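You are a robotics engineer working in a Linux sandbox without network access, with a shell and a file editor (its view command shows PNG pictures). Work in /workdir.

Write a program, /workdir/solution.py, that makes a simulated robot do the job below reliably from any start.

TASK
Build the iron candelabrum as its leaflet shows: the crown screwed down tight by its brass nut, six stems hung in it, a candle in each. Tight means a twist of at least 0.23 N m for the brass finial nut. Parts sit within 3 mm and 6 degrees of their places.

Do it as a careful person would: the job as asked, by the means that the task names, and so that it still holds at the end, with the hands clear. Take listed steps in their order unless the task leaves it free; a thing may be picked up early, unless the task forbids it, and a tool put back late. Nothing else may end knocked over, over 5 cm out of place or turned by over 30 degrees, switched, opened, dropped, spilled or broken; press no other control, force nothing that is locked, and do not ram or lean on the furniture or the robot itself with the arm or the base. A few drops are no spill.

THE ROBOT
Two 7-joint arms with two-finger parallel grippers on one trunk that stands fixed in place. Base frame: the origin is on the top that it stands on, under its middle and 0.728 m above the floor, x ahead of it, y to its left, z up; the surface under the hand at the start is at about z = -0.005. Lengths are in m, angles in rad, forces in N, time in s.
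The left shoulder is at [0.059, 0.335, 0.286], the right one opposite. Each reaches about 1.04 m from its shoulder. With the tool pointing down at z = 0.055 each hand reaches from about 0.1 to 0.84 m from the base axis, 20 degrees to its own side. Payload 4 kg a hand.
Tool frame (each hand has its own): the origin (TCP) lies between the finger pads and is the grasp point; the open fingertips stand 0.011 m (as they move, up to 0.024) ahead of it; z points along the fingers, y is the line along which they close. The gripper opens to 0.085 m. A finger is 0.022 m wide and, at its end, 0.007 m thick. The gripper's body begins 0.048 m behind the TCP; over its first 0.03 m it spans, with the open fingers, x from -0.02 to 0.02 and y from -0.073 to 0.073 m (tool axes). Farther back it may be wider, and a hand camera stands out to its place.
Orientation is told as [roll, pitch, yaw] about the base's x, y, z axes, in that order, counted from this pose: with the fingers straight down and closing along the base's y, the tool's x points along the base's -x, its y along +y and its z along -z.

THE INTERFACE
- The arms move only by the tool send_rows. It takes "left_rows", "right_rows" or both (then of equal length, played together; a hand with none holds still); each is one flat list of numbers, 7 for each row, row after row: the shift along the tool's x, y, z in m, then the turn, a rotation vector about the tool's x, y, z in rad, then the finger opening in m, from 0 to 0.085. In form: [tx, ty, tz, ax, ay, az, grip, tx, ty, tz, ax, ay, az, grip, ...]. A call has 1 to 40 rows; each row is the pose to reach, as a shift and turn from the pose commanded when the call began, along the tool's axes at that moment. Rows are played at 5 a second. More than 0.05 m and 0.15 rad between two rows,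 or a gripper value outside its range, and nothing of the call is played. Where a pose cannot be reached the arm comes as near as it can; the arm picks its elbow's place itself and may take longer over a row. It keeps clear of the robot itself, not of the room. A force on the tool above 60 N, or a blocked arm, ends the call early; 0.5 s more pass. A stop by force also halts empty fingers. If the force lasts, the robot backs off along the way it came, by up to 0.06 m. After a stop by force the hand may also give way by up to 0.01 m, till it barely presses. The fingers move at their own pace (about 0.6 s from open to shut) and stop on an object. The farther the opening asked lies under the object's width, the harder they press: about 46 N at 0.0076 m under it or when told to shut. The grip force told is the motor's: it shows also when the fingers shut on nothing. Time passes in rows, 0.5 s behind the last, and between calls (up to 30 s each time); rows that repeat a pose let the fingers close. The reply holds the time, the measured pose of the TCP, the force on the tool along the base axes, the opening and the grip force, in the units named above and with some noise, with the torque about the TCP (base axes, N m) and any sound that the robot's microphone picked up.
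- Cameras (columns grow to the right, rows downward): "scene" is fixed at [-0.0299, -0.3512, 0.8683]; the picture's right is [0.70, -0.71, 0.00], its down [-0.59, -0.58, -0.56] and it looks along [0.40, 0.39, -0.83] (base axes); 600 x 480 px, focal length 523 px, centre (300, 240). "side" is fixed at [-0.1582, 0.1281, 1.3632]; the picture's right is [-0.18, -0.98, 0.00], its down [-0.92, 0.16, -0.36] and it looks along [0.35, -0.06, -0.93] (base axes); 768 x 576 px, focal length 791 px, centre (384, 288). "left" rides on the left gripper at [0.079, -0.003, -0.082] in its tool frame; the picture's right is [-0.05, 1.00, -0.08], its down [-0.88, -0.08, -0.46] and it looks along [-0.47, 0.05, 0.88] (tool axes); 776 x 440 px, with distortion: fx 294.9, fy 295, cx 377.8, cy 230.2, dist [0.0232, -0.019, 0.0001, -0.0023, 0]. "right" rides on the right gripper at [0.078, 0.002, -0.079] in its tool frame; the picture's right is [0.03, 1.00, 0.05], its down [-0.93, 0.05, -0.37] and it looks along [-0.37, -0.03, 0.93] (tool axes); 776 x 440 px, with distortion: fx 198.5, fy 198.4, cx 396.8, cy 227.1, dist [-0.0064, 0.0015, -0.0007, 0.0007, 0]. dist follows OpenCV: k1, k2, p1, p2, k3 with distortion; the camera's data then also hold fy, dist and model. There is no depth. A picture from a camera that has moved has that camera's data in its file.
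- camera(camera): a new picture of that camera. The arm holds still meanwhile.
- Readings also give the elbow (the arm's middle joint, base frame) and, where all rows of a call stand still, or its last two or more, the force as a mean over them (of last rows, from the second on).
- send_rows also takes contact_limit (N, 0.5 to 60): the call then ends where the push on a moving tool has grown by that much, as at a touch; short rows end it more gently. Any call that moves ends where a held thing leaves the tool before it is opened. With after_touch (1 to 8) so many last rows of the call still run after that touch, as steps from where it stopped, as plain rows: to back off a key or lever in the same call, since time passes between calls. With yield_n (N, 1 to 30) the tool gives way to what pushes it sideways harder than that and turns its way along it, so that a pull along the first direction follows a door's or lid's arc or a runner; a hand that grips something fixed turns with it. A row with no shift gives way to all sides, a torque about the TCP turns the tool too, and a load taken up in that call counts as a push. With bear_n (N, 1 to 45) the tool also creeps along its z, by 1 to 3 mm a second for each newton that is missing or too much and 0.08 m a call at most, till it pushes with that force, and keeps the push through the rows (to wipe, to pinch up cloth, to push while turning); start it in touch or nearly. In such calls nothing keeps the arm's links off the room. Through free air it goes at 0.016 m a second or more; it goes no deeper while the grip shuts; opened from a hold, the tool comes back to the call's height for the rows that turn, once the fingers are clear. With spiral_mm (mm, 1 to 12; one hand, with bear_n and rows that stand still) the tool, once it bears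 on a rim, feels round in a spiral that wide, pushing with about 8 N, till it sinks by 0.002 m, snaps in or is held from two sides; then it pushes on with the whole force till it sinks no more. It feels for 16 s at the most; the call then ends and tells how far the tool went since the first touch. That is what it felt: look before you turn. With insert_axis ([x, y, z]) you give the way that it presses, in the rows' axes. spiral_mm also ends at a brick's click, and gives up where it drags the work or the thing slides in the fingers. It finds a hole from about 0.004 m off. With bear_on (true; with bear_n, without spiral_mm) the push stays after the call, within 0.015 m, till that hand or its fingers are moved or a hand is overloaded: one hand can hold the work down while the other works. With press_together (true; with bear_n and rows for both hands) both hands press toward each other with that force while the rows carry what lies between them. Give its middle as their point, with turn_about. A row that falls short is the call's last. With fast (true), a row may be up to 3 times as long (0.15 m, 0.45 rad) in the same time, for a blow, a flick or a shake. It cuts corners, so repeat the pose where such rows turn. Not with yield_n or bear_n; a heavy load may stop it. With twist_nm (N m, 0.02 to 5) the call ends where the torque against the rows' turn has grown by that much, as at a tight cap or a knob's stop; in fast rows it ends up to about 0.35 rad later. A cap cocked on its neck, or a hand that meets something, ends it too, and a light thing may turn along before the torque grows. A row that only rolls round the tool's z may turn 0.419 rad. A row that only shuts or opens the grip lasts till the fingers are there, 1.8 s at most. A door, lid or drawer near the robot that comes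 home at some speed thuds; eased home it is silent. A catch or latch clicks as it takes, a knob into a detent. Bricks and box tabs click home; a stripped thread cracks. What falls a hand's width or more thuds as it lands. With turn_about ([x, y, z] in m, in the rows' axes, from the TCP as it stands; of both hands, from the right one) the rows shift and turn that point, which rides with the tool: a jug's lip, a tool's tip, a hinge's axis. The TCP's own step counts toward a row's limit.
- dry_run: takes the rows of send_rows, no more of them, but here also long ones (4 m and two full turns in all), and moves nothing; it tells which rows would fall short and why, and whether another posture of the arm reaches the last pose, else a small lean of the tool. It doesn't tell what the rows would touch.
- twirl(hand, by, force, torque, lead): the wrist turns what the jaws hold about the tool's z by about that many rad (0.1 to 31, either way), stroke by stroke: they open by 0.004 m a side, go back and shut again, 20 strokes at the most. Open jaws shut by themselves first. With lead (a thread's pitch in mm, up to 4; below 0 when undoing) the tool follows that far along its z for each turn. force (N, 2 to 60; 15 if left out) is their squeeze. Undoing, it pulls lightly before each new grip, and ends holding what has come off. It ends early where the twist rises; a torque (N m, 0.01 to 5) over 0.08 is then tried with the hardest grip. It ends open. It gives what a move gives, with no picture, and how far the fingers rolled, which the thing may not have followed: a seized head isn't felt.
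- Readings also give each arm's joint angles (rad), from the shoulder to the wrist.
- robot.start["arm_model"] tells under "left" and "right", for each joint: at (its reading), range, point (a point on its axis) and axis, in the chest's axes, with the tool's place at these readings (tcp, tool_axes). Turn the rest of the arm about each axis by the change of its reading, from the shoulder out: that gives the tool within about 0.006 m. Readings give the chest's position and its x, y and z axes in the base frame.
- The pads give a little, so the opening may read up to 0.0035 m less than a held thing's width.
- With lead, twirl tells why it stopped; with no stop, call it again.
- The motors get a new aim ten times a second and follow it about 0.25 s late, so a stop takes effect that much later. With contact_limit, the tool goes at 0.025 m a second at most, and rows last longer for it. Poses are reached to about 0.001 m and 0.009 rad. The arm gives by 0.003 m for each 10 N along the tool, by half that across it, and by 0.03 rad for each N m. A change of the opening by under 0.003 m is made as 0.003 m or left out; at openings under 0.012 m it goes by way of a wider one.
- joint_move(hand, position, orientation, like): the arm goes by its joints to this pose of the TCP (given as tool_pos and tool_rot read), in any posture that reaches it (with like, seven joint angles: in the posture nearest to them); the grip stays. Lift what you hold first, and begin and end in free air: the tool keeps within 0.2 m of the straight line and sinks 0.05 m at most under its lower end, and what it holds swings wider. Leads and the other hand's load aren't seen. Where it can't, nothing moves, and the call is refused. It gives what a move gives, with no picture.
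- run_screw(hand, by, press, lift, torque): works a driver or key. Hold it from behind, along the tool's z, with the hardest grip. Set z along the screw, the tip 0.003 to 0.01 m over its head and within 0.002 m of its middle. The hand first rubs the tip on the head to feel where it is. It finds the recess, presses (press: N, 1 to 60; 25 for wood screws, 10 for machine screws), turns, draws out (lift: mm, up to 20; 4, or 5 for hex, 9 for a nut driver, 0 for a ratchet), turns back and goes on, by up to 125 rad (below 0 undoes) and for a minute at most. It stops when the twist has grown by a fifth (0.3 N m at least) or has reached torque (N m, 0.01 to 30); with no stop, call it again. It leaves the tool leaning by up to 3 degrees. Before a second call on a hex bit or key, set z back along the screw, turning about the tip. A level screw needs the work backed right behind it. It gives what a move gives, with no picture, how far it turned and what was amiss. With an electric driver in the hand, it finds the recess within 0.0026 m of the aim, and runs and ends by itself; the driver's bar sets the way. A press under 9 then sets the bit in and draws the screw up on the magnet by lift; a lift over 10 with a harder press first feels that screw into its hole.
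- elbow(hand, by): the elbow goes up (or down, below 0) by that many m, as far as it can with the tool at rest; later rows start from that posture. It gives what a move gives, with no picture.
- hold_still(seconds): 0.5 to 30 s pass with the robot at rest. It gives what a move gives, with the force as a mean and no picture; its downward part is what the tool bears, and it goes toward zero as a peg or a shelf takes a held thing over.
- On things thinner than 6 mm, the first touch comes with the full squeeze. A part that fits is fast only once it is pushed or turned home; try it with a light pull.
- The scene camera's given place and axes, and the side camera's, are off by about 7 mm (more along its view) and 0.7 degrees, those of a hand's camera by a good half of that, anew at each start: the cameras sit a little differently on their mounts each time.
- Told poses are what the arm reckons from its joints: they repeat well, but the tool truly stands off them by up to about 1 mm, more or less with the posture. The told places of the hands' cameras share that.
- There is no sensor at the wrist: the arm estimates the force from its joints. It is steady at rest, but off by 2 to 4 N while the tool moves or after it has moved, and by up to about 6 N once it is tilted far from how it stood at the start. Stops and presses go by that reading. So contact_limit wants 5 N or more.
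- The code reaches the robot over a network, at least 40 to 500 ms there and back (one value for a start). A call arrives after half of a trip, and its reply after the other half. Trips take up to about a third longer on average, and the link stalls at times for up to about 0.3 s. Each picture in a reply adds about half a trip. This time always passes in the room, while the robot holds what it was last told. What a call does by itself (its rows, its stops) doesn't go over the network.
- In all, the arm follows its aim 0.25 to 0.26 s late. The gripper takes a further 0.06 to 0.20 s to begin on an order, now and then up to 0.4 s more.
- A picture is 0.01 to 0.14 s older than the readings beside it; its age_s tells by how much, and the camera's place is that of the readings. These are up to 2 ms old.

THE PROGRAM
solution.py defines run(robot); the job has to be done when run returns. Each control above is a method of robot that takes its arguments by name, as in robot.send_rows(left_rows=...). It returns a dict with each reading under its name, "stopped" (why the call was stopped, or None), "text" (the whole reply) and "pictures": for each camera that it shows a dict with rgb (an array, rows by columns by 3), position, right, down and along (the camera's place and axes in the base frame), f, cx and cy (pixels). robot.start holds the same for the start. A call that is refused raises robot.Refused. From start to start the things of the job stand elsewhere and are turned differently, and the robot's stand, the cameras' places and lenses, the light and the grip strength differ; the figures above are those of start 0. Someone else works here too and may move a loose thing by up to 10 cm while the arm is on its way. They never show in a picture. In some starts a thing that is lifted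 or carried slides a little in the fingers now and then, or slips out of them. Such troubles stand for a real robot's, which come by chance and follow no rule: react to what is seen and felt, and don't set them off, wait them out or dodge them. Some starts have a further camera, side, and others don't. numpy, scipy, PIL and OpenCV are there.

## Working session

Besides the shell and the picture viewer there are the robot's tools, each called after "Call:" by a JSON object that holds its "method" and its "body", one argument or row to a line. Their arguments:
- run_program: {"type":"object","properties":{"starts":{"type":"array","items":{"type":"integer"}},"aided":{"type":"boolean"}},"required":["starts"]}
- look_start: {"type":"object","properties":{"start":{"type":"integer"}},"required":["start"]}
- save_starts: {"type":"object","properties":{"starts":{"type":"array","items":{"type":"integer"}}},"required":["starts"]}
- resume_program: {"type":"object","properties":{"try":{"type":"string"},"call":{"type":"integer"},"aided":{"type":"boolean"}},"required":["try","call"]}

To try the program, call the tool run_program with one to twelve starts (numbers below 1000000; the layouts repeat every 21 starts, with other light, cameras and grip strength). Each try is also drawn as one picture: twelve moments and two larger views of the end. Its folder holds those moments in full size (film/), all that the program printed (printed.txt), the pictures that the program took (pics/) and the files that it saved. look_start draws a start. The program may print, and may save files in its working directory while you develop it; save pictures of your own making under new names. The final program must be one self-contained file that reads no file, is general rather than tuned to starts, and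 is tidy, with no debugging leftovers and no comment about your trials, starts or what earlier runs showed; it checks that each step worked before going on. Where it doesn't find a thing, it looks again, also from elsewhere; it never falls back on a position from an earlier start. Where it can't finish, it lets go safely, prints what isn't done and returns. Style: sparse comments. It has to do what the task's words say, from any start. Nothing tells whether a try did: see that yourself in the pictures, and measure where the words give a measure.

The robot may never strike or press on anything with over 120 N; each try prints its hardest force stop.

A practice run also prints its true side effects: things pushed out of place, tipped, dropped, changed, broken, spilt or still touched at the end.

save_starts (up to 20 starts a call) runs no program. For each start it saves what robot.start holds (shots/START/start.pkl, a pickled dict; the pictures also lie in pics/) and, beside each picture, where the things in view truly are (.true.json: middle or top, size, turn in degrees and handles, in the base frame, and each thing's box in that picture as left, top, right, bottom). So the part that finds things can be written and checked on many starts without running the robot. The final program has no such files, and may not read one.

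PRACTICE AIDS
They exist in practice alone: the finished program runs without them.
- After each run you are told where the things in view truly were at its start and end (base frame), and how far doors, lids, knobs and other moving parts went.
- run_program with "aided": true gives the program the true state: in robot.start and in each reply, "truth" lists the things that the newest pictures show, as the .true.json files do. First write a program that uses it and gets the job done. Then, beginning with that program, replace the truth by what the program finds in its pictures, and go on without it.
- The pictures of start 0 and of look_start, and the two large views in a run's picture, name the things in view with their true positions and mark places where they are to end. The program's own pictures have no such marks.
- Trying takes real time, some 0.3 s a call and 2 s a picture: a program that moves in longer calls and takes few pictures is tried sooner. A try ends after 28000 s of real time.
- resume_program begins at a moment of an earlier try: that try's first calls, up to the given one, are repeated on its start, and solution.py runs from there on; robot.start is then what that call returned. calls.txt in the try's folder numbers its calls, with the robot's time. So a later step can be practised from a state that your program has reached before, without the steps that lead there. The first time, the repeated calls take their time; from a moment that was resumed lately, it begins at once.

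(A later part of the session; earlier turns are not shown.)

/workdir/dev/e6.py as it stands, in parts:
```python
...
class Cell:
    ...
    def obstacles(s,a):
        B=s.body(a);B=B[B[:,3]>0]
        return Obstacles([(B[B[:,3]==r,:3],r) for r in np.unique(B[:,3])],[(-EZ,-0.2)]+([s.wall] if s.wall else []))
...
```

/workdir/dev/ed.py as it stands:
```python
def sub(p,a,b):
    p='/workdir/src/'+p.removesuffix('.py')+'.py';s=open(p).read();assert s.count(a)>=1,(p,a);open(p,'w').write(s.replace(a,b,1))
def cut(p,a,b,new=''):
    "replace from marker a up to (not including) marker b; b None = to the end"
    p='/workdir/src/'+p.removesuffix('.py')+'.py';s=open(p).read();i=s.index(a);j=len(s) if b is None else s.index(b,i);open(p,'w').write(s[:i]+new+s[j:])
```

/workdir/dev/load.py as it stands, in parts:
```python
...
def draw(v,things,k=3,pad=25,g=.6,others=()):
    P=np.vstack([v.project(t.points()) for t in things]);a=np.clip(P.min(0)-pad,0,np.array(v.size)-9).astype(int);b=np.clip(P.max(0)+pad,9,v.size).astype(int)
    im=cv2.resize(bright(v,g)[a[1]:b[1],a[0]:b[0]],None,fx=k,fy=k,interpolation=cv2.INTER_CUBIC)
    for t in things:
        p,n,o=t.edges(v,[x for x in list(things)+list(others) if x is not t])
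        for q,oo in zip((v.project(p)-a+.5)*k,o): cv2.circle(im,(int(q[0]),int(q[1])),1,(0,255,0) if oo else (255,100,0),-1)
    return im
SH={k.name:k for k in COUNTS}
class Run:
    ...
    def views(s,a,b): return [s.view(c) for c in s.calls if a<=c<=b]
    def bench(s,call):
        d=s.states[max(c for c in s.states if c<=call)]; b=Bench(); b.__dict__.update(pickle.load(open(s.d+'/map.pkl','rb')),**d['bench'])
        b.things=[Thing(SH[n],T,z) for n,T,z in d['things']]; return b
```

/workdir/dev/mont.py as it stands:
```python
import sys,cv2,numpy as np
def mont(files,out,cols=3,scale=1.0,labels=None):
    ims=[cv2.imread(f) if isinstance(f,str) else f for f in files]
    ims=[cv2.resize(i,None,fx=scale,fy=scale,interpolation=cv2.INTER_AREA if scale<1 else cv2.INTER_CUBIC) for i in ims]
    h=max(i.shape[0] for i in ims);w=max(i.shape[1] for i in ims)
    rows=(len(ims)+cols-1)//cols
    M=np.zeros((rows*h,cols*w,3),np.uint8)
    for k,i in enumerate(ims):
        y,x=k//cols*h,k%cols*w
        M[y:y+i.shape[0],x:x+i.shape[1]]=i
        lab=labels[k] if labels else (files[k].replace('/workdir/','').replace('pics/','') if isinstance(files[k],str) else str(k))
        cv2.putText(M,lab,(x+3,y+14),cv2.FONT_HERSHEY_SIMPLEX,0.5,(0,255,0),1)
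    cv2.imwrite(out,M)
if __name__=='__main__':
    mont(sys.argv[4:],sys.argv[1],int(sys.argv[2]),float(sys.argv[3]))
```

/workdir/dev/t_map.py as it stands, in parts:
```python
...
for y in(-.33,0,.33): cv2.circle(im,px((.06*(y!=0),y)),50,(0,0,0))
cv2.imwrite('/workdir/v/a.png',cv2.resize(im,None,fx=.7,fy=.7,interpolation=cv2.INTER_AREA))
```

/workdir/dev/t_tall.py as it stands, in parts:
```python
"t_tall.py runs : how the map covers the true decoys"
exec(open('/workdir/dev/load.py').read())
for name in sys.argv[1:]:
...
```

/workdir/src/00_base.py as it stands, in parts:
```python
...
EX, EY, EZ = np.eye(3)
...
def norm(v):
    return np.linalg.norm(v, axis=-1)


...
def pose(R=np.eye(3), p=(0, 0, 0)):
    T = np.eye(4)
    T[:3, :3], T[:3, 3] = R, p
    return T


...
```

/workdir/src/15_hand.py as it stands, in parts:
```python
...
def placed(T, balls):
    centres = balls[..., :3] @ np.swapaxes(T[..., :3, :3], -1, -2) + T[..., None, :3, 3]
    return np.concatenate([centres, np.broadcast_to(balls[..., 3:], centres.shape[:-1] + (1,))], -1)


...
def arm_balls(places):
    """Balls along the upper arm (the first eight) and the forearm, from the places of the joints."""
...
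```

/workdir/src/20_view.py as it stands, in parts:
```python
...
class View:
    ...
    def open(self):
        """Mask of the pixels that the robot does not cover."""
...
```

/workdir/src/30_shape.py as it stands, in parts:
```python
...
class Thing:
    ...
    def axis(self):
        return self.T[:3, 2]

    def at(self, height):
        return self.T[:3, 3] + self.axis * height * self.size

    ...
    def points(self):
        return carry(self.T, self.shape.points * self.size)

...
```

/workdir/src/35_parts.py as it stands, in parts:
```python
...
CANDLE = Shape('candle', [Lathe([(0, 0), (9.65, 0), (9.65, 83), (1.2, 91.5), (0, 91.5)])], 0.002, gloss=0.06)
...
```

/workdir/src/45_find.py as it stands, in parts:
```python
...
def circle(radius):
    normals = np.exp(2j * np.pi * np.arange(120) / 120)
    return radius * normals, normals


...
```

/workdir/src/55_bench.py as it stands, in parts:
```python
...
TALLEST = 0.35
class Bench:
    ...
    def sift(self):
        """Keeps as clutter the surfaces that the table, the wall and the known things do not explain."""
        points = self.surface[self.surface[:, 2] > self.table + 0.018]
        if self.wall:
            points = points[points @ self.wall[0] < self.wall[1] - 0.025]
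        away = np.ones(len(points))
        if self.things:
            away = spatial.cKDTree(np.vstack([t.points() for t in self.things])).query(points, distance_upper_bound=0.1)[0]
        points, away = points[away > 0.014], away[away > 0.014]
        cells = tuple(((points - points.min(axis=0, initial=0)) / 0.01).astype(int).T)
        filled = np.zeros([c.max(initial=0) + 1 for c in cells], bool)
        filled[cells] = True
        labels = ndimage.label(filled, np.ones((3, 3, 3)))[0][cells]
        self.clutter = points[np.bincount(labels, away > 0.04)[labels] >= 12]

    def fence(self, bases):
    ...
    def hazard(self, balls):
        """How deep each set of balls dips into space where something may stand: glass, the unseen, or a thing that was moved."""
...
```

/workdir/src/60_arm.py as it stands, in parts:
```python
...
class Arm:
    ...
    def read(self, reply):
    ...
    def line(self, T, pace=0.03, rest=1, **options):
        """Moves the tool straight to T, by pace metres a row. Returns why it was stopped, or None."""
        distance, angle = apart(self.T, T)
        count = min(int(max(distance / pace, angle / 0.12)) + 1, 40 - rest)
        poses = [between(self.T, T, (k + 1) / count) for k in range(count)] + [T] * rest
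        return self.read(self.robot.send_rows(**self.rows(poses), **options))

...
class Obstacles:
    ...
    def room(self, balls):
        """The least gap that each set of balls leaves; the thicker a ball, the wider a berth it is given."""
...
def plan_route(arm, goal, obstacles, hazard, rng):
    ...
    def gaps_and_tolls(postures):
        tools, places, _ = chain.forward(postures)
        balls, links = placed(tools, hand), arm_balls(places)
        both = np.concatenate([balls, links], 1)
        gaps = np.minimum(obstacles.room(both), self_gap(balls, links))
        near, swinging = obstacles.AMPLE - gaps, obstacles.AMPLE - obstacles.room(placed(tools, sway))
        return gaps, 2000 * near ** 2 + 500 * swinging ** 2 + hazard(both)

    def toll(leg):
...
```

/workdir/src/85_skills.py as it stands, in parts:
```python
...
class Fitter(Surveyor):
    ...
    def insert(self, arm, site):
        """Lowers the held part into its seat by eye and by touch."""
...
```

```bash
cd /workdir && python - <<'EOF'
exec(open('dev/ed.py').read())
sub('src/55_bench.py','''        self.clutter = points[np.bincount(labels, away > 0.04)[labels] >= 12]
''','''        points = points[np.bincount(labels, away > 0.04)[labels] >= 12]
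        self.clutter = np.vstack([points, self.backs(points[points[:, 2] > self.table + 0.15])])

    def backs(self, tall):
        """Fills the unseen space next to tall things, whose backs and tops the cameras miss."""
        cells = self.cells.points
        kit = np.vstack([thing.points() for thing in self.things] + [np.zeros((0, 3))])
        to_tall, to_kit = (spatial.cKDTree(points[:, :2]).query(cells)[0] for points in (tall, kit))
        hidden = (to_tall < 0.055) & (to_kit > 0.04) & (self.unseen > 0.22)
        return np.vstack([np.insert(cells[hidden & (self.unseen > z)], 2, z, axis=1) for z in np.arange(0.06, TALLEST, 0.02)])
''')
EOF
cat > dev/t_back.py <<'EOF'
exec(open('/workdir/dev/load.py').read())
ims=[]
for name in sys.argv[1:]:
    R=Run(name); b=R.bench(min(R.states)); back=b.backs(b.clutter[b.clutter[:,2]>b.table+.15])
    im=np.full((900,1500,3),255,np.uint8)
    def px(p): return (int(750-p[1]*1000),int(850-p[0]*1000))
    for p in b.clutter[np.argsort(b.clutter[:,2])]: cv2.circle(im,px(p),2,(int(np.clip(255-p[2]*900,0,255)),0,int(np.clip(p[2]*900,0,255))),-1)
    for p in back: cv2.circle(im,px(p),6,(0,200,255) if p[2]>.33 else (200,200,0),-1)
    for t in b.things:
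        for p in t.points()[::2]: cv2.circle(im,px(p),1,(0,150,0) if t.axis[2]>.9 else (0,0,0),-1)
    seen={}
    for r in R.raw:
        for x in r[2] or []: seen.setdefault(x['name'],x)
    for n,x in seen.items():
        if 'opened' in n or 'carafe' in n: cv2.circle(im,px(x['centre']),int(500*x['size'][0]),(0,0,0),3)
    if b.wall: n,d=b.wall; t=np.cross(EZ,n); cv2.line(im,px(n*d-t),px(n*d+t),(0,0,0),2)
    cv2.putText(im,name,(20,60),0,2,(0,0,0),3); print(name,len(back))
    ims.append(cv2.resize(im,None,fx=.33,fy=.33,interpolation=cv2.INTER_AREA))
while len(ims)%3: ims.append(ims[0]*0)
cv2.imwrite('/workdir/v/a.png',np.vstack([np.hstack(ims[k:k+3]) for k in range(0,len(ims),3)]))
EOF
python dev/t_back.py 028_start22 028_start29 028_start30 028_start28 022_start14 022_start18 022_start19 022_start10 028_start13
```

```text
Traceback (most recent call last):
  File "<stdin>", line 2, in <module>
  File "<string>", line 2, in sub
FileNotFoundError: [Errno 2] No such file or directory: '/workdir/src/src/55_bench.py'
Traceback (most recent call last):
  File "/workdir/dev/t_back.py", line 4, in <module>
    R=Run(name); b=R.bench(min(R.states)); back=b.backs(b.clutter[b.clutter[:,2]>b.table+.15])
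                                                ^^^^^^^
AttributeError: 'Bench' object has no attribute 'backs'
```

View /workdir/v/a.png

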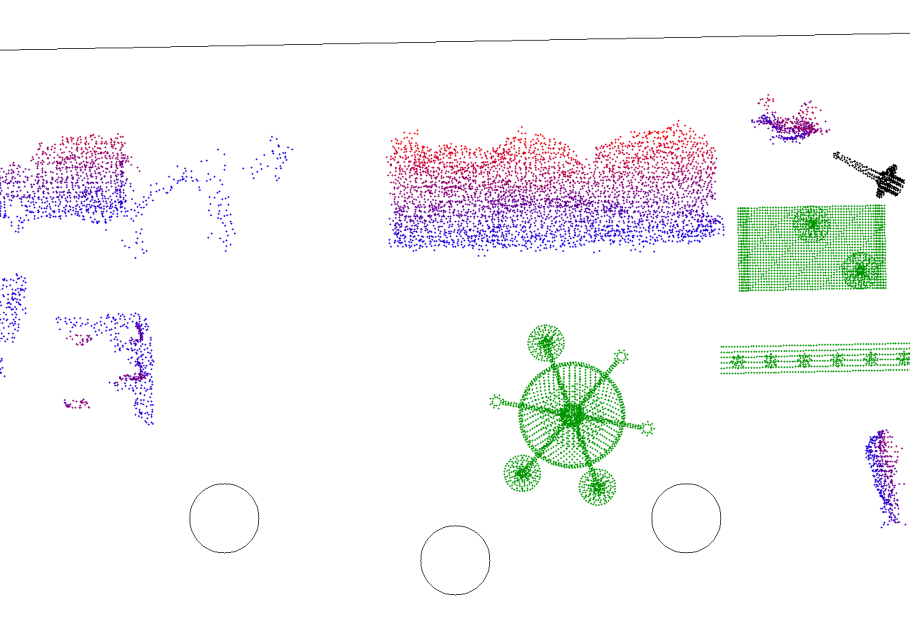

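```bash
cd /workdir && python - <<'EOF'
exec(open('dev/ed.py').read())
sub('55_bench.py','''        self.clutter = points[np.bincount(labels, away > 0.04)[labels] >= 12]
''','''        points = points[np.bincount(labels, away > 0.04)[labels] >= 12]
        self.clutter = np.vstack([points, self.backs(points[points[:, 2] > self.table + 0.15])])

    def backs(self, tall):
        """Fills the unseen space next to tall things, whose backs and tops the cameras miss."""
        cells = self.cells.points
        kit = np.vstack([thing.points() for thing in self.things] + [np.zeros((0, 3))])
        to_tall, to_kit = (spatial.cKDTree(points[:, :2]).query(cells)[0] for points in (tall, kit))
        hidden = (to_tall < 0.055) & (to_kit > 0.04) & (self.unseen > 0.22)
        return np.vstack([np.insert(cells[hidden & (self.unseen > z)], 2, z, axis=1) for z in np.arange(0.06, TALLEST, 0.02)])
''')
EOF
python dev/t_back.py 028_start22 028_start29 028_start30 028_start28 022_start14 022_start18 022_start19 022_start10 028_start13
```

```text
028_start22 2734
028_start29 1878
028_start30 2909
028_start28 2066
022_start14 1217
022_start18 2365
022_start19 2021
022_start10 1494
028_start13 1461
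```

View /workdir/v/a.png

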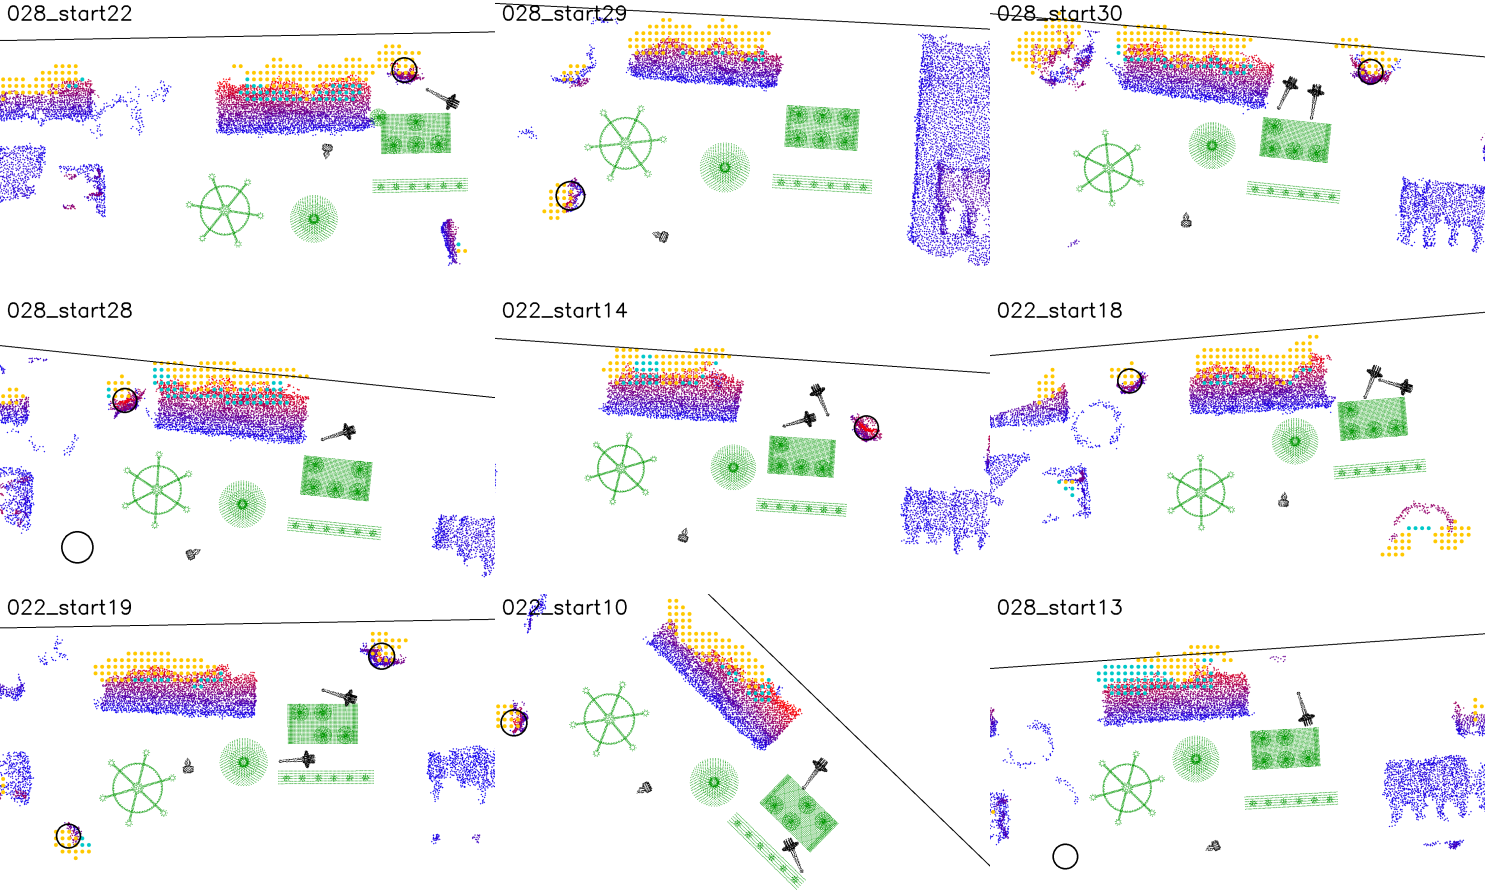

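```bash
cd /workdir && python - <<'EOF'
exec(open('dev/ed.py').read())
sub('60_arm.py','''        balls, links = placed(tools, hand), arm_balls(places)
''','''        balls, links, swept = placed(tools, hand), arm_balls(places), placed(tools, sway)
''')
sub('60_arm.py','''obstacles.AMPLE - obstacles.room(placed(tools, sway))
        return gaps, 2000 * near ** 2 + 500 * swinging ** 2 + hazard(both)
''','''obstacles.AMPLE - obstacles.room(swept)
        return gaps, 2000 * near ** 2 + 500 * swinging ** 2 + hazard(both) + 20 * hazard(swept) / max(len(sway), 20)
''')
EOF
grep -n "did not find" runs/02[1-8]*/printed.txt | cut -c1-120; grep -B16 -A3 "did not find" runs/028_start30/printed.txt | cut -c1-210 | head -90
```

```text
runs/021_start11/printed.txt:642:the stem did not find its seat
runs/028_start25/printed.txt:365:the candle did not find its seat
runs/028_start30/printed.txt:444:the candle did not find its seat
runs/028_start30/printed.txt:507:the candle did not find its seat
runs/028_start30/printed.txt:573:the candle did not find its seat
    #368 send_ l t986 [276.7 -53.3 77.7] F [-0. -1.  1.] w36.3 contact_limit=8
    #369 send_ l t987 [276.7 -53.5 77.9] F [ 0. -1.  1.] w18.5
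    #370 send_ l t989 [277.3 -53.2 102.2] F [ 0.  0. -2.] w18.5 contact_limit=15
    #371 send_ l t993 [276.0 -53.7 177.8] F [-0.  0. -1.] w18.5 contact_limit=15
    #372 joint l t995 [315.7 -38.9 280.7] F [-0. -0. -1.] w18.5
    #373 joint l t996 [350.6 -17.4 266.3] F [ 0. -1. -1.] w18.5
 INSERT candle [350.8 -16.6 136.0] t0.3 left cost 0.3 lean 0 w18/36 way [-0.1 -0.1 24.6]
   held candle [352.3 -15.1 187.2] t1.1 slid [-2.0 -0.5 -0.5] m 0.71 0.73 0.73  TRUE [-0.9 -1.2 -0.4] t1
   see stem [351.1 -16.3 49.5] t0.2 moved [-0.0 -0.1 0.1] m0.62 n1   TRUE [-0.1 0.4 -0.1] t0
    #375 send_ l t998 [349.2 -17.5 246.5] F [-1. -0. -0.] w18.5 contact_limit=7
   held candle [350.8 -16.3 167.5] t0.4 slid [-0.3 -0.0 -0.1] m 0.74 0.74 0.74  TRUE [-0.5 -1.6 -0.7] t0
   see stem [351.0 -16.1 49.6] t0.2 moved [-0.1 0.2 0.1] m0.59 n1   TRUE [0.0 0.3 -0.2] t0
    #377 send_ l t999 [350.9 -17.2 242.1] F [ 0.  1. -1.] w18.5 contact_limit=7
    #378 send_ l t1000 [349.7 -17.7 242.2] F [ 0.  0. -0.] w18.5 contact_limit=7
    #379 send_ l t1002 [349.1 -17.8 235.4] F [ 0. -1.  2.] w18.5 contact_limit=6 !stopped in row 6 (left hand): TOUCH
    #380 send_ l t1019 [348.5 -19.4 233.8] F [1. 1. 6.] w18.5 bear_n=6 spiral_mm=3.5 !the left tool went since the first touch: [-0.0008, -0.0013, -0.0017]
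the candle did not find its seat
  askew candle [349.9 -18.4 154.8] t0.3 m 0.74 0.74 0.74 0.59  TRUE [0.3 0.3 12.0] t0
    #381 send_ l t1021 [348.2 -18.4 263.7] F [-1.  1. -0.] w18.5
    #382 send_ l t1022 [351.0 -18.1 266.4] F [-0. -0. -1.] w18.5
--
   see candle [272.1 -99.7 -1.8] t0.4 moved [0.1 -0.1 0.1] m0.74 n2   TRUE [-0.3 -0.5 -0.4] t0
    #415 send_ l t1089 [272.2 -99.0 77.9] F [-0.  1.  0.] w36.3 contact_limit=8
    #416 send_ l t1090 [271.9 -99.0 78.0] F [ 0.  1. -0.] w18.9
    #417 send_ l t1092 [272.5 -99.4 102.4] F [ 0. -1. -0.] w18.9 contact_limit=15
    #418 send_ l t1096 [272.0 -99.2 177.8] F [-0.  0. -1.] w18.9 contact_limit=15
    #419 joint l t1098 [315.7 -61.0 282.1] F [-1. -0. -1.] w18.5
    #420 joint l t1099 [351.2 -15.8 266.0] F [0. 0. 0.] w18.5
 INSERT candle [351.7 -16.3 135.6] t0.3 left cost 0.3 lean 0 w19/37 way [-0.1 -0.1 24.6]
   held candle [351.4 -13.8 186.7] t0.9 slid [-2.2 -0.2 -0.5] m 0.65 0.66 0.68  TRUE [0.7 -1.5 0.1] t1
   see stem [351.7 -15.9 49.1] t0.3 moved [-0.2 0.1 0.2] m0.66 n1   TRUE [0.4 0.2 0.3] t0
    #422 send_ l t1101 [351.5 -17.1 246.6] F [-0. -0.  1.] w18.5 contact_limit=7
   held candle [351.6 -15.5 167.4] t0.5 slid [-0.2 -0.6 -0.1] m 0.69 0.69 0.70  TRUE [0.3 -2.1 -0.6] t0
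   see stem [351.3 -15.8 49.3] t0.3 moved [-0.5 0.1 0.2] m0.64 n1   TRUE [0.7 0.0 0.0] t0
    #424 send_ l t1102 [351.2 -17.5 242.4] F [ 0.  0. -1.] w18.5 contact_limit=7
    #425 send_ l t1104 [351.8 -18.6 235.7] F [-0.  0.  0.] w18.5 contact_limit=6 !stopped in row 7 (left hand): TOUCH
    #426 send_ l t1121 [352.0 -18.1 234.6] F [-3. -0.  6.] w18.5 bear_n=6 spiral_mm=3.5 !the left tool went since the first touch: [0.0004, 0.0, -0.0011]
the candle did not find its seat
  askew candle [352.5 -17.9 155.4] t0.5 m 0.69 0.69 0.70 0.64  TRUE [-0.4 -0.5 11.4] t0
    #427 send_ l t1123 [352.6 -17.7 263.0] F [ 1. -0. -1.] w18.5
    #428 send_ l t1124 [350.9 -16.2 265.8] F [ 0. -1. -1.] w18.5
--
   see candle [267.3 -146.2 -1.3] t0.4 moved [0.2 -0.0 0.1] m0.73 n2   TRUE [0.5 -0.0 -0.9] t0
    #462 send_ l t1189 [267.2 -146.2 78.4] F [1. 0. 0.] w36.3 contact_limit=8
    #463 send_ l t1190 [267.1 -146.2 78.5] F [1. 0. 0.] w18.9
    #464 send_ l t1192 [266.7 -146.1 103.0] F [-2. -1. -1.] w18.9 contact_limit=15
    #465 send_ l t1196 [267.7 -146.5 178.4] F [-1. -1. -1.] w18.9 contact_limit=15
    #466 joint l t1198 [300.3 -35.6 293.6] F [-1. -1. -0.] w18.9
    #467 joint l t1200 [297.3 77.8 266.9] F [-0.  0.  0.] w18.9
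 INSERT candle [297.8 77.9 136.4] t0.4 left cost 0.6 lean 0 w19/37 way [-0.2 -0.1 24.6]
   held candle [297.4 80.4 187.3] t1.4 slid [-1.8 -0.8 -0.2] m 0.61 0.63 0.62  TRUE [0.8 -1.4 -0.5] t1
   see stem [298.2 78.3 49.8] t0.3 moved [-0.2 0.2 0.1] m0.73 n1   TRUE [-0.2 -0.1 -0.4] t0
    #469 send_ l t1202 [298.4 76.2 247.1] F [-0.  0.  0.] w18.9 contact_limit=7
   held candle [298.4 78.1 167.7] t0.5 slid [-0.6 -0.5 -0.3] m 0.67 0.67 0.67  TRUE [0.8 -1.8 -1.0] t1
   see stem [298.1 78.4 50.0] t0.4 moved [-0.1 0.1 0.2] m0.67 n1   TRUE [-0.2 -0.1 -0.6] t0
    #471 send_ l t1203 [298.7 76.3 243.1] F [ 0. -2.  0.] w18.9 contact_limit=7
    #472 send_ l t1205 [299.2 76.2 236.0] F [-1. -0.  1.] w18.9 contact_limit=6 !stopped in row 7 (left hand): TOUCH
    #473 send_ l t1222 [299.1 76.2 233.1] F [0. 1. 6.] w18.5 bear_n=6 spiral_mm=3.5 !the left tool went since the first touch: [-0.0002, -0.0001, -0.0027]
the candle did not find its seat
  askew candle [299.0 76.8 153.7] t0.6 m 0.67 0.67 0.67 0.67  TRUE [0.2 -1.2 13.1] t1
    #474 send_ l t1224 [299.0 75.5 264.6] F [-0.  0. -0.] w18.5
    #475 send_ l t1225 [297.9 78.3 267.0] F [1. 1. 0.] w18.5
```

```bash
cd /workdir && cat src/40_fit.py src/35_parts.py; grep -c "bear_n=12" runs/02[1-8]*/printed.txt | grep -v ":0"; grep -c "bear_n=20" runs/02[1-8]*/printed.txt | grep -v ":0"
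```

```text
# ---------------------------------------------------------------- fitting a shape to pictures

SURE, FAIR, FAINT = 0.5, 0.4, 0.28
SCATTER = np.random.default_rng(0).normal(size=(900, 8)) * np.linspace(0, 1, 900)[:, None] ** 0.25


def slack(shift, lift=None, lean=0.0, spin=0.0, size=0.0):
    """How far a thing may be from a guess: three shifts, three turns and its size."""
    return np.array([shift, shift, shift if lift is None else lift, lean, lean, spin, size])


class Evidence:
    """The edge strength across each expected edge of a thing, and how a change of pose moves these edges."""
    BINS = 20

    def __init__(self, thing, views, others, pivot, frame, spread, girth, thin):
        self.rows = []
        for view in views:
            if not view.sees(view.project(thing.points()[::len(thing.shape.points) // 12])).any():
                continue
            points, normals, outline = thing.edges(view, others, thin)
            aside = unit(np.cross(thing.axis, pivot - view.eye))
            flanks = np.outer((points - thing.at(0)) @ aside, aside)
            pixels = view.project(points + girth * flanks + np.vstack([np.zeros(3), 1e-4 * np.eye(3)])[:, None])
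            seen = view.sees(pixels[0])
            if seen.sum() < 6:
                continue
            points, normals, outline, pixels = points[seen], normals[seen], outline[seen], pixels[:, seen]
            gain = np.sum((pixels[1:] - pixels[0]) * normals, -1).T / 1e-4
            J = np.c_[gain @ frame, np.cross(points - pivot, gain) @ frame, np.sum(gain * (points - thing.at(0)), 1),
                      np.sum(gain * flanks[seen], 1)]
            pitch = np.clip(2.5 * norm(J * spread) / self.BINS, 0.35, 1.6)
            across = (pitch[:, None] * np.arange(-self.BINS - 1, self.BINS + 2))[..., None] * normals[:, None]
            lanes = np.array([-1.2, 0, 1.2])[:, None, None, None] * (normals[:, None, ::-1] * (1, -1))
            spots = pixels[0][:, None] + across
            tones = sample(view.smooth(), spots + lanes)
            middle = tones.mean(axis=0)
            slope = (middle[:, 2:] - middle[:, :-2]) / (2 * pitch[:, None, None]).astype(np.float32)
            power = np.mean(slope ** 2, -1) * view.sees(spots[:, 1:-1])
            askew = np.mean((tones[2] - tones[0])[:, 1:-1] ** 2, -1) / 2.4 ** 2
            strength = power / (power + 6 * askew + (0.025 * middle[:, 1:-1].mean(axis=-1) + 1.0) ** 2)
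            self.rows.append((J, pitch, np.sqrt(power), strength, outline))
        if self.rows:
            self.J, self.pitch, steep, strength, self.outline = map(np.concatenate, zip(*self.rows))
            before, here, after = steep[:, :-2], steep[:, 1:-1], steep[:, 2:]
            self.peaks = strength[:, 1:-1] * ((here >= before) & (here > after))
            self.peaks *= np.minimum(1, 2 * here / (ndimage.maximum_filter1d(here, 15, axis=1) + 1e-6))
            self.offsets = self.pitch[:, None] * (np.arange(1 - self.BINS, self.BINS)
                                                  + np.clip(0.5 * (after - before) / (2 * here - before - after + 1e-6), -0.5, 0.5))

    def scores(self, changes, blur):
        soft = ndimage.grey_dilation(self.peaks, structure=-(np.arange(-4, 5)[None] / (2.0 * blur)) ** 2, mode='constant')
        soft[:, [0, -1]] = soft.mean(axis=1, keepdims=True)
        bins = (changes @ (self.J / self.pitch[:, None]).T + self.BINS - 0.5).clip(0, 2 * self.BINS - 2).astype(int)
        return soft[np.arange(len(soft)), bins].mean(axis=1)

    def nearest(self, change, width):
        miss = self.offsets - (self.J @ change)[:, None]
        weight = self.peaks * np.exp(-0.5 * (miss / width) ** 2)
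        best = np.arange(len(miss)), weight.argmax(axis=1)
        return self.offsets[best], weight[best]


def neighbours(thing, others):
    return [o for o in others if o is not thing and norm(o.at(0.04) - thing.at(0.04)) < 0.25]


def fit(guess, views, free, others=(), frame=np.eye(3), pivot=None, searches=2, thin=1):
    """The thing as the views show it near a guess; its match tells what share of its edges were found."""
    pivot = guess.points().mean(axis=0) if pivot is None else pivot
    others = neighbours(guess, others)
    total, free = np.zeros(8), np.r_[free, guess.shape.gloss]

    def changed():
        return Thing(guess.shape, shifted(turned(guess.T, frame @ total[3:6], pivot), frame @ total[:3]),
                     guess.size * (1 + total[6]))

    for stage in range(searches + 2):
        searching = stage < searches
        spread = free * 0.4 ** stage * searching
        seen = Evidence(changed(), views, others, pivot + frame @ total[:3], frame, spread, total[7], thin * (2 if searching else 1))
        if not seen.rows:
            return Thing(guess.shape, guess.T, guess.size)
        change = np.zeros(8)
        if searching:
            for share, blur in ((1, 1.8), (0.45, 1.2), (0.2, 0.9)):
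                trials = change + SCATTER * spread * share
                doubt = 0.004 * np.sum(((total + trials) / (free + 1e-9)) ** 2, 1)
                change = trials[np.argmax(seen.scores(trials, blur) - doubt)]
        else:
            for width in (1.3, 1.0, 0.8, 0.7):
                offsets, weight = seen.nearest(change, width)
                # The errors within a picture go together, so many edges tell little more than a few.
                A, weight = seen.J * free, weight * min(1, 30 * len(seen.rows) / (weight.sum() + 1))
                change = free * np.linalg.solve((A.T * weight) @ A + 2 * np.eye(8),
                                                (A.T * weight) @ offsets - 2 * total / (free + 1e-9))
        total += change
    thing = changed()
    weight, worth = seen.nearest(change, 0.9)[1], np.where(seen.outline, 1, 0.3)
    thing.match = float(weight @ worth / (worth.sum() + 12 / thin))
    return thing


def fit_held(guess, view, others, slide, sink):
    """Between the flat pads a thing can sink, slide and swing, but hardly move across them."""
    across = view.tool[:3, 1]
    level = unit(np.cross(across, 0.1 * view.tool[:3, 2] - EZ))
    free = np.array([slide, 0.0005, sink, 0.012, 20 * slide, 0.012, 0])
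    return fit(guess, [view], free, others, np.stack([level, across, np.cross(level, across)], 1), carry(view.tool, EZ * 0.012))


def arc(radius, height, start, end, count):
    return [(radius * np.cos(a), height + radius * np.sin(a)) for a in np.radians(np.linspace(start, end, count))]


def tube(inner, outer, height, at=(0, 0, 0)):
    return Lathe([(inner, 0), (outer, 0), (outer, height), (inner, height), (inner, 0)], at)


# Nominal measures of the kit; one size factor, found in the pictures, scales them all.
COLLAR_TOP, STUD_TOP = 0.1204, 0.1458
HUB_TOP, EYE_TOP, RING_TOP, RING_RADIUS = 0.0113, 0.0154, 0.0268, 0.0740
NUT_START, NUT_TRAVEL, PITCH = 0.0058, 0.0083, 0.00125
STEM_SEAT, CUP_FLOOR, CUP_TOP = 0.0776, 0.0897, 0.111
RACK_TOP, STRIP_TOP, STRIP_FLOOR = 0.092, 0.0233, 0.0057
EYES = 0.1111 * heading(np.arange(6) * np.pi / 3)
RACK_HOLES = np.array([(0.0696 * i, 0.0348 * j, RACK_TOP) for i in (-1, 0, 1) for j in (-1, 1)])
STRIP_HOLES = np.array([(0.0483 * (i - 2.5), 0, STRIP_FLOOR) for i in range(6)])

FOOT = Shape('foot', [Lathe([(0, 0), (72.2, 0), (72.2, 10), (19.5, 24.5), (8.95, 36.4), *arc(14.5, 72.8, -51, 51, 6),
                             (8.95, 111.4), (17.3, 116.5), (17.3, 120.4), (3.7, 120.4), (3.7, 145.8), (0, 145.8)])], 0.003)
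CROWN = Shape('crown', [tube(72.3, 76.5, 26.8), tube(4.26, 17.35, 11.3)] + [tube(6.37, 10.03, 15.4, at) for at in EYES]
              + [Bar((17, -2.25, 0), (101.5, 2.25, 6.4), k * np.pi / 3) for k in range(6)], 0.005)
NUT = Shape('nut', [Lathe([(0, 0), (11.4, 0), (11.4, 3.5), (15.4, 3.5), (15.4, 17.2), (5.6, 21.8), (8.9, 28.2),
                           (8.9, 31.2), (1, 45), (0, 45)])], 0.002, gloss=0.015)
STEM = Shape('stem', [Lathe([(0, 0), *arc(4.9, 4.9, -60, 50, 4), (5.75, 60.2), (5.75, 77.6), (9.9, 77.6), (9.9, 82.3),
                             (25.9, 87.7), (25.9, 89.9), (12.65, 89.7), (12.65, 111), (10.03, 111), (10.03, 89.7),
                             (0, 89.7)])], 0.0025, 0.08)
CANDLE = Shape('candle', [Lathe([(0, 0), (9.65, 0), (9.65, 83), (1.2, 91.5), (0, 91.5)])], 0.002, gloss=0.06)
RACK = Shape('rack', [Bar((-106.2, -59.8, 79), (106.2, 59.8, 92)), Bar((-106.2, -59.8, 0), (-93.1, 59.8, 79.6)),
                      Bar((93.1, -59.8, 0), (106.2, 59.8, 79.6))], 0.008)
STRIP = Shape('strip', [Bar((-144.9, -21.2, 0), (144.9, 21.2, 23.3))], 0.008)

COUNTS = {FOOT: 1, CROWN: 1, RACK: 1, STRIP: 1, NUT: 1, STEM: 6, CANDLE: 6}
# What carries each part and where: in the kit, and in the finished candelabrum.
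HOLES = {STEM: (RACK, RACK_HOLES - EZ * STEM_SEAT), CANDLE: (STRIP, STRIP_HOLES)}
SEATS = {CROWN: (FOOT, [EZ * COLLAR_TOP]), NUT: (CROWN, [EZ * (HUB_TOP + NUT_TRAVEL)]),
         STEM: (CROWN, EYES + EZ * (EYE_TOP - STEM_SEAT)), CANDLE: (STEM, [EZ * CUP_FLOOR])}
# How far each part goes down from where it first meets its seat.
ENTRY = {CROWN: STUD_TOP - COLLAR_TOP, NUT: NUT_START, STEM: STEM_SEAT, CANDLE: CUP_TOP - CUP_FLOOR}


runs/021_start11/printed.txt:1
runs/021_start12/printed.txt:6
runs/021_start17/printed.txt:1
runs/021_start18/printed.txt:3
runs/022_start18/printed.txt:3
runs/022_start8/printed.txt:2
runs/027_start21/printed.txt:2
runs/028_start22/printed.txt:1
runs/028_start25/printed.txt:1
runs/028_start27/printed.txt:2
runs/028_start29/printed.txt:1
runs/021_start11/printed.txt:1
runs/021_start12/printed.txt:6
runs/021_start17/printed.txt:1
runs/027_start21/printed.txt:2
runs/028_start27/printed.txt:1
runs/028_start29/printed.txt:1
```

```bash
cd /workdir && cat > dev/t_heldbias.py <<'EOF'
exec(open('/workdir/dev/load.py').read())
for name in sys.argv[2:]:
    R=Run(name); out={}
    prev=None
    for k,r in enumerate(R.raw):
        load=r[3]
        if not load or load[0]!=sys.argv[1] or not r[2]: prev=None; continue
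        T=r[1].get('tool') if 'tool' in r[1] else None
        if T is None: print(r[1].keys()); sys.exit()
        size=R.bench(r[0]).size if 'size' not in dir() or prev is None else size
        t=Thing(SH[load[0]],load[1],size); c=t.at(t.shape.points[:,2].max()/2)
        L=[x for x in r[2] if load[0] in x['name'].split()[-2:] and not(load[0]=='candle' and 'stem' in x['name'])]
        if not L: continue
        x=min(L,key=lambda x:norm(x['centre']-c)); e=(x['centre']-c)@T[:3,:3]*1000
        prev=0 if prev is None else prev+1
        if prev<2 and norm(e)<6: out.setdefault(r[1]['mount'],[[],[]])[prev].append(e)
    for h,(a,b) in out.items():
        if a and b: print(name,h[0],len(a),'before',np.round(np.mean(a,0),1),np.round(np.std(a,0),1),'after',np.round(np.mean(b,0),1),np.round(np.std(b,0),1))
EOF
python dev/t_heldbias.py candle $(cd runs; ls -d 028* 022* 021*)
```

```text
021_start11 l 6 before [-0.4 -0.1  1.4] [0.7 0.5 1. ] after [ 0.5 -0.1  1.8] [1.3 0.2 1.1]
021_start12 l 5 before [ 0.1 -0.   0.9] [1.  0.3 1.6] after [0.8 0.2 0.9] [1.2 0.6 1.4]
021_start12 r 1 before [ 1.7 -0.1  1.2] [0. 0. 0.] after [1.2 0.9 0.7] [0. 0. 0.]
021_start13 l 6 before [0.4 0.3 1.1] [0.3 0.4 0.4] after [1.  0.3 0.7] [0.3 0.4 0.5]
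021_start15 l 6 before [ 0.2 -0.5 -0.1] [1.1 0.4 0.5] after [ 1.4 -0.9  0.7] [0.7 0.4 0.6]
021_start16 l 6 before [ 0.1  0.4 -0.2] [0.2 0.3 0.3] after [ 0.9  0.3 -0.2] [0.5 0.3 0.4]
021_start17 r 3 before [-0.7 -0.6  0.1] [1.1 0.3 0.3] after [-0.4 -1.   1.2] [1.3 0.4 1.5]
021_start17 l 3 before [-0.4 -0.2  0.1] [0.5 0.5 0.3] after [ 0.5 -0.2  0.2] [1.3 0.4 0.5]
021_start18 l 3 before [-0.7  0.8 -0.5] [0.5 0.2 0.4] after [-0.   0.8 -0.6] [0.3 0.2 0.4]
021_start18 r 2 before [ 0.1  1.2 -0.4] [0.1 0.  0.3] after [ 0.7  1.1 -0.4] [0.1 0.  0.2]
022_start10 l 6 before [-0.  -0.   0.7] [1.1 0.3 0.4] after [-0.1  0.3  0.7] [0.9 0.5 0.2]
022_start11 r 2 before [-0.9  0.4  0.5] [0.2 0.2 0.4] after [0.1 0.2 0.7] [0.3 0.3 0.2]
022_start11 l 4 before [0.5 0.3 0. ] [0.3 0.2 0.5] after [1.1 0.  0.1] [0.5 0.4 0.2]
022_start14 l 6 before [0.1 0.  0.2] [0.6 0.3 0.9] after [ 0.9 -0.1  0.4] [0.7 0.5 0.6]
022_start18 l 3 before [-1.2  0.2 -0.6] [0.4 0.2 0.3] after [-0.8  0.7 -0.3] [0.4 0.7 0.5]
022_start18 r 3 before [-1.4  0.7  0.6] [1.3 0.1 1.1] after [-0.3  0.5  1.2] [0.8 0.3 1. ]
022_start19 l 7 before [-0.3  0.1  0.7] [0.4 0.5 0.5] after [ 0.7 -0.1  0.6] [0.6 0.3 0.4]
022_start20 l 6 before [0.5 0.1 0.7] [0.9 0.4 1.2] after [1.4 0.8 0.9] [0.4 0.4 1.1]
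022_start21 l 6 before [-1.   0.6  0.1] [0.5 0.3 0.4] after [-0.1  0.2  0.6] [0.6 0.4 0.5]
022_start8 l 7 before [-0.4 -0.   0. ] [0.8 0.3 0.7] after [ 0.9 -0.1  0.4] [1.  0.6 0.6]
028_start13 r 1 before [ 0.1  0.6 -0.6] [0. 0. 0.] after [1.5 0.1 0.1] [0. 0. 0.]
028_start13 l 5 before [-0.3  0.3  0.9] [0.4 0.4 0.5] after [0.8 0.4 1.1] [0.4 0.5 0.4]
028_start22 l 2 before [-0.4 -0.2  0. ] [0.5 0.4 0. ] after [0.1 0.3 0.1] [0.1 0.4 0.2]
028_start22 r 4 before [-0.1 -0.   0.7] [0.3 0.4 0.8] after [ 0.8 -0.2  0.6] [0.2 0.5 0.7]
028_start25 l 7 before [-0.3  0.1 -0.3] [0.7 0.4 0.8] after [0.6 0.3 0.3] [0.5 0.3 0.5]
028_start27 r 2 before [-0.8 -0.3  0.3] [0.1 0.5 0.1] after [-0.2 -0.5  0.3] [0.6 0.  0.4]
028_start27 l 4 before [0.  0.3 0.1] [0.8 0.4 1.1] after [1.  0.3 0.4] [0.6 0.2 0.6]
028_start28 l 6 before [ 0.4 -0.1 -0.2] [0.8 0.4 0.4] after [ 1.4  0.2 -0.1] [1.3 0.4 0.3]
028_start29 l 6 before [-0.2  0.3  0.1] [0.2 0.4 0.3] after [1.2 0.6 0.5] [0.5 0.4 0.3]
028_start30 l 9 before [ 0.8  0.  -0. ] [0.9 0.5 0.8] after [ 1.3 -0.1  1.4] [0.5 0.3 1.1]
028_start31 l 6 before [-0.7  0.1  0.2] [0.3 0.4 0.3] after [0.3 0.  0.8] [0.9 0.6 0.3]
```

```bash
cd /workdir && grep -A14 "did not find" runs/028_start30/printed.txt | cut -c1-170 | head -18; cat > /tmp/a.py <<'EOF'
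exec(open('/workdir/dev/load.py').read())
R=Run('028_start30'); b=R.bench(380)
ims=[]
for v in R.views(374,377)+R.views(381,392):
    L=[x for x in v.truth if x['name'].split()[-1]=='candle' or x['name'].split()[-2]=='candle' and 'stem' not in x['name']]
    x=max(L,key=lambda x:x['centre'][2]); print(v.call,v.name,x)
    t=Thing(CANDLE,pose(p=np.array(x['centre'])-EZ*x['size'][2]/2),b.size)
    ims.append(draw(v,[t],k=4,pad=15))
H=max(i.shape[0] for i in ims)
cv2.imwrite('/workdir/v/a.png',np.hstack([np.pad(i,((0,H-i.shape[0]),(0,4),(0,0))) for i in ims[:4]]))
EOF
python /tmp/a.py | cut -c1-250
```

```text
the candle did not find its seat
  askew candle [349.9 -18.4 154.8] t0.3 m 0.74 0.74 0.74 0.59  TRUE [0.3 0.3 12.0] t0
    #381 send_ l t1021 [348.2 -18.4 263.7] F [-1.  1. -0.] w18.5
    #382 send_ l t1022 [351.0 -18.1 266.4] F [-0. -0. -1.] w18.5
no free way for the right arm
    #383 joint r t1026 [207.9 -517.2 439.7] F [ 1. -2. -1.] w85.3
    #384 joint r t1029 [269.2 -342.3 422.1] F [ 1. -1. -2.] w85.3
    #385 joint r t1032 [185.3 -202.4 403.1] F [-0. -2. -3.] w85.3
    #386 joint r t1035 [46.4 -181.7 382.8] F [ 1. -1. -1.] w85.3
    #387 joint r t1038 [198.3 56.4 348.9] F [ 2. -5.  2.] w85.3
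    #389 joint r t1041 [216.6 47.1 329.2] F [ 0. -5.  1.] w85.3
    #390 joint r t1044 [232.7 33.6 307.4] F [ 1. -6.  0.] w85.3
 INSPECTED candle [350.6 -18.5 191.6] t2.4 slid [3.6 0.2 -4.2] m 0.24 0.17 0.12  TRUE [-0.9 -0.8 -2.8] t2
   see crown [406.5 77.2 109.6] t0.0 moved [0.8 0.6 0.2] m0.56 n2 yaw-0.4  TRUE [-0.5 -0.2 0.5] t0
   see nut [405.8 77.4 121.0] t0.0 moved [-0.6 -0.3 -1.1] m0.60 n3   TRUE [-0.8 -0.4 -0.8] t0
--
the candle did not find its seat
  askew candle [352.5 -17.9 155.4] t0.5 m 0.69 0.69 0.70 0.64  TRUE [-0.4 -0.5 11.4] t0
374 left {'name': 'thin dinner candle', 'centre': [0.351, -0.017, 0.231], 'size': [0.019, 0.019, 0.088], 'yaw': -90.0, 'tilt': 1, 'foot_top_z': [0.187, 0.275]}
376 left {'name': 'thin dinner candle', 'centre': [0.35, -0.018, 0.211], 'size': [0.019, 0.019, 0.088], 'yaw': -90.0, 'tilt': 0, 'foot_top_z': [0.167, 0.255]}
388 right {'name': 'thin dinner candle', 'centre': [0.351, -0.018, 0.233], 'size': [0.019, 0.019, 0.088], 'yaw': -91.0, 'tilt': 2, 'foot_top_z': [0.188, 0.277]}
391 right {'name': 'thin dinner candle', 'centre': [0.351, -0.018, 0.233], 'size': [0.019, 0.019, 0.088], 'yaw': -91.0, 'tilt': 2, 'foot_top_z': [0.188, 0.277]}
392 left {'name': 'thin dinner candle', 'centre': [0.351, -0.018, 0.233], 'size': [0.019, 0.019, 0.088], 'yaw': -91.0, 'tilt': 2, 'foot_top_z': [0.188, 0.277]}
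```

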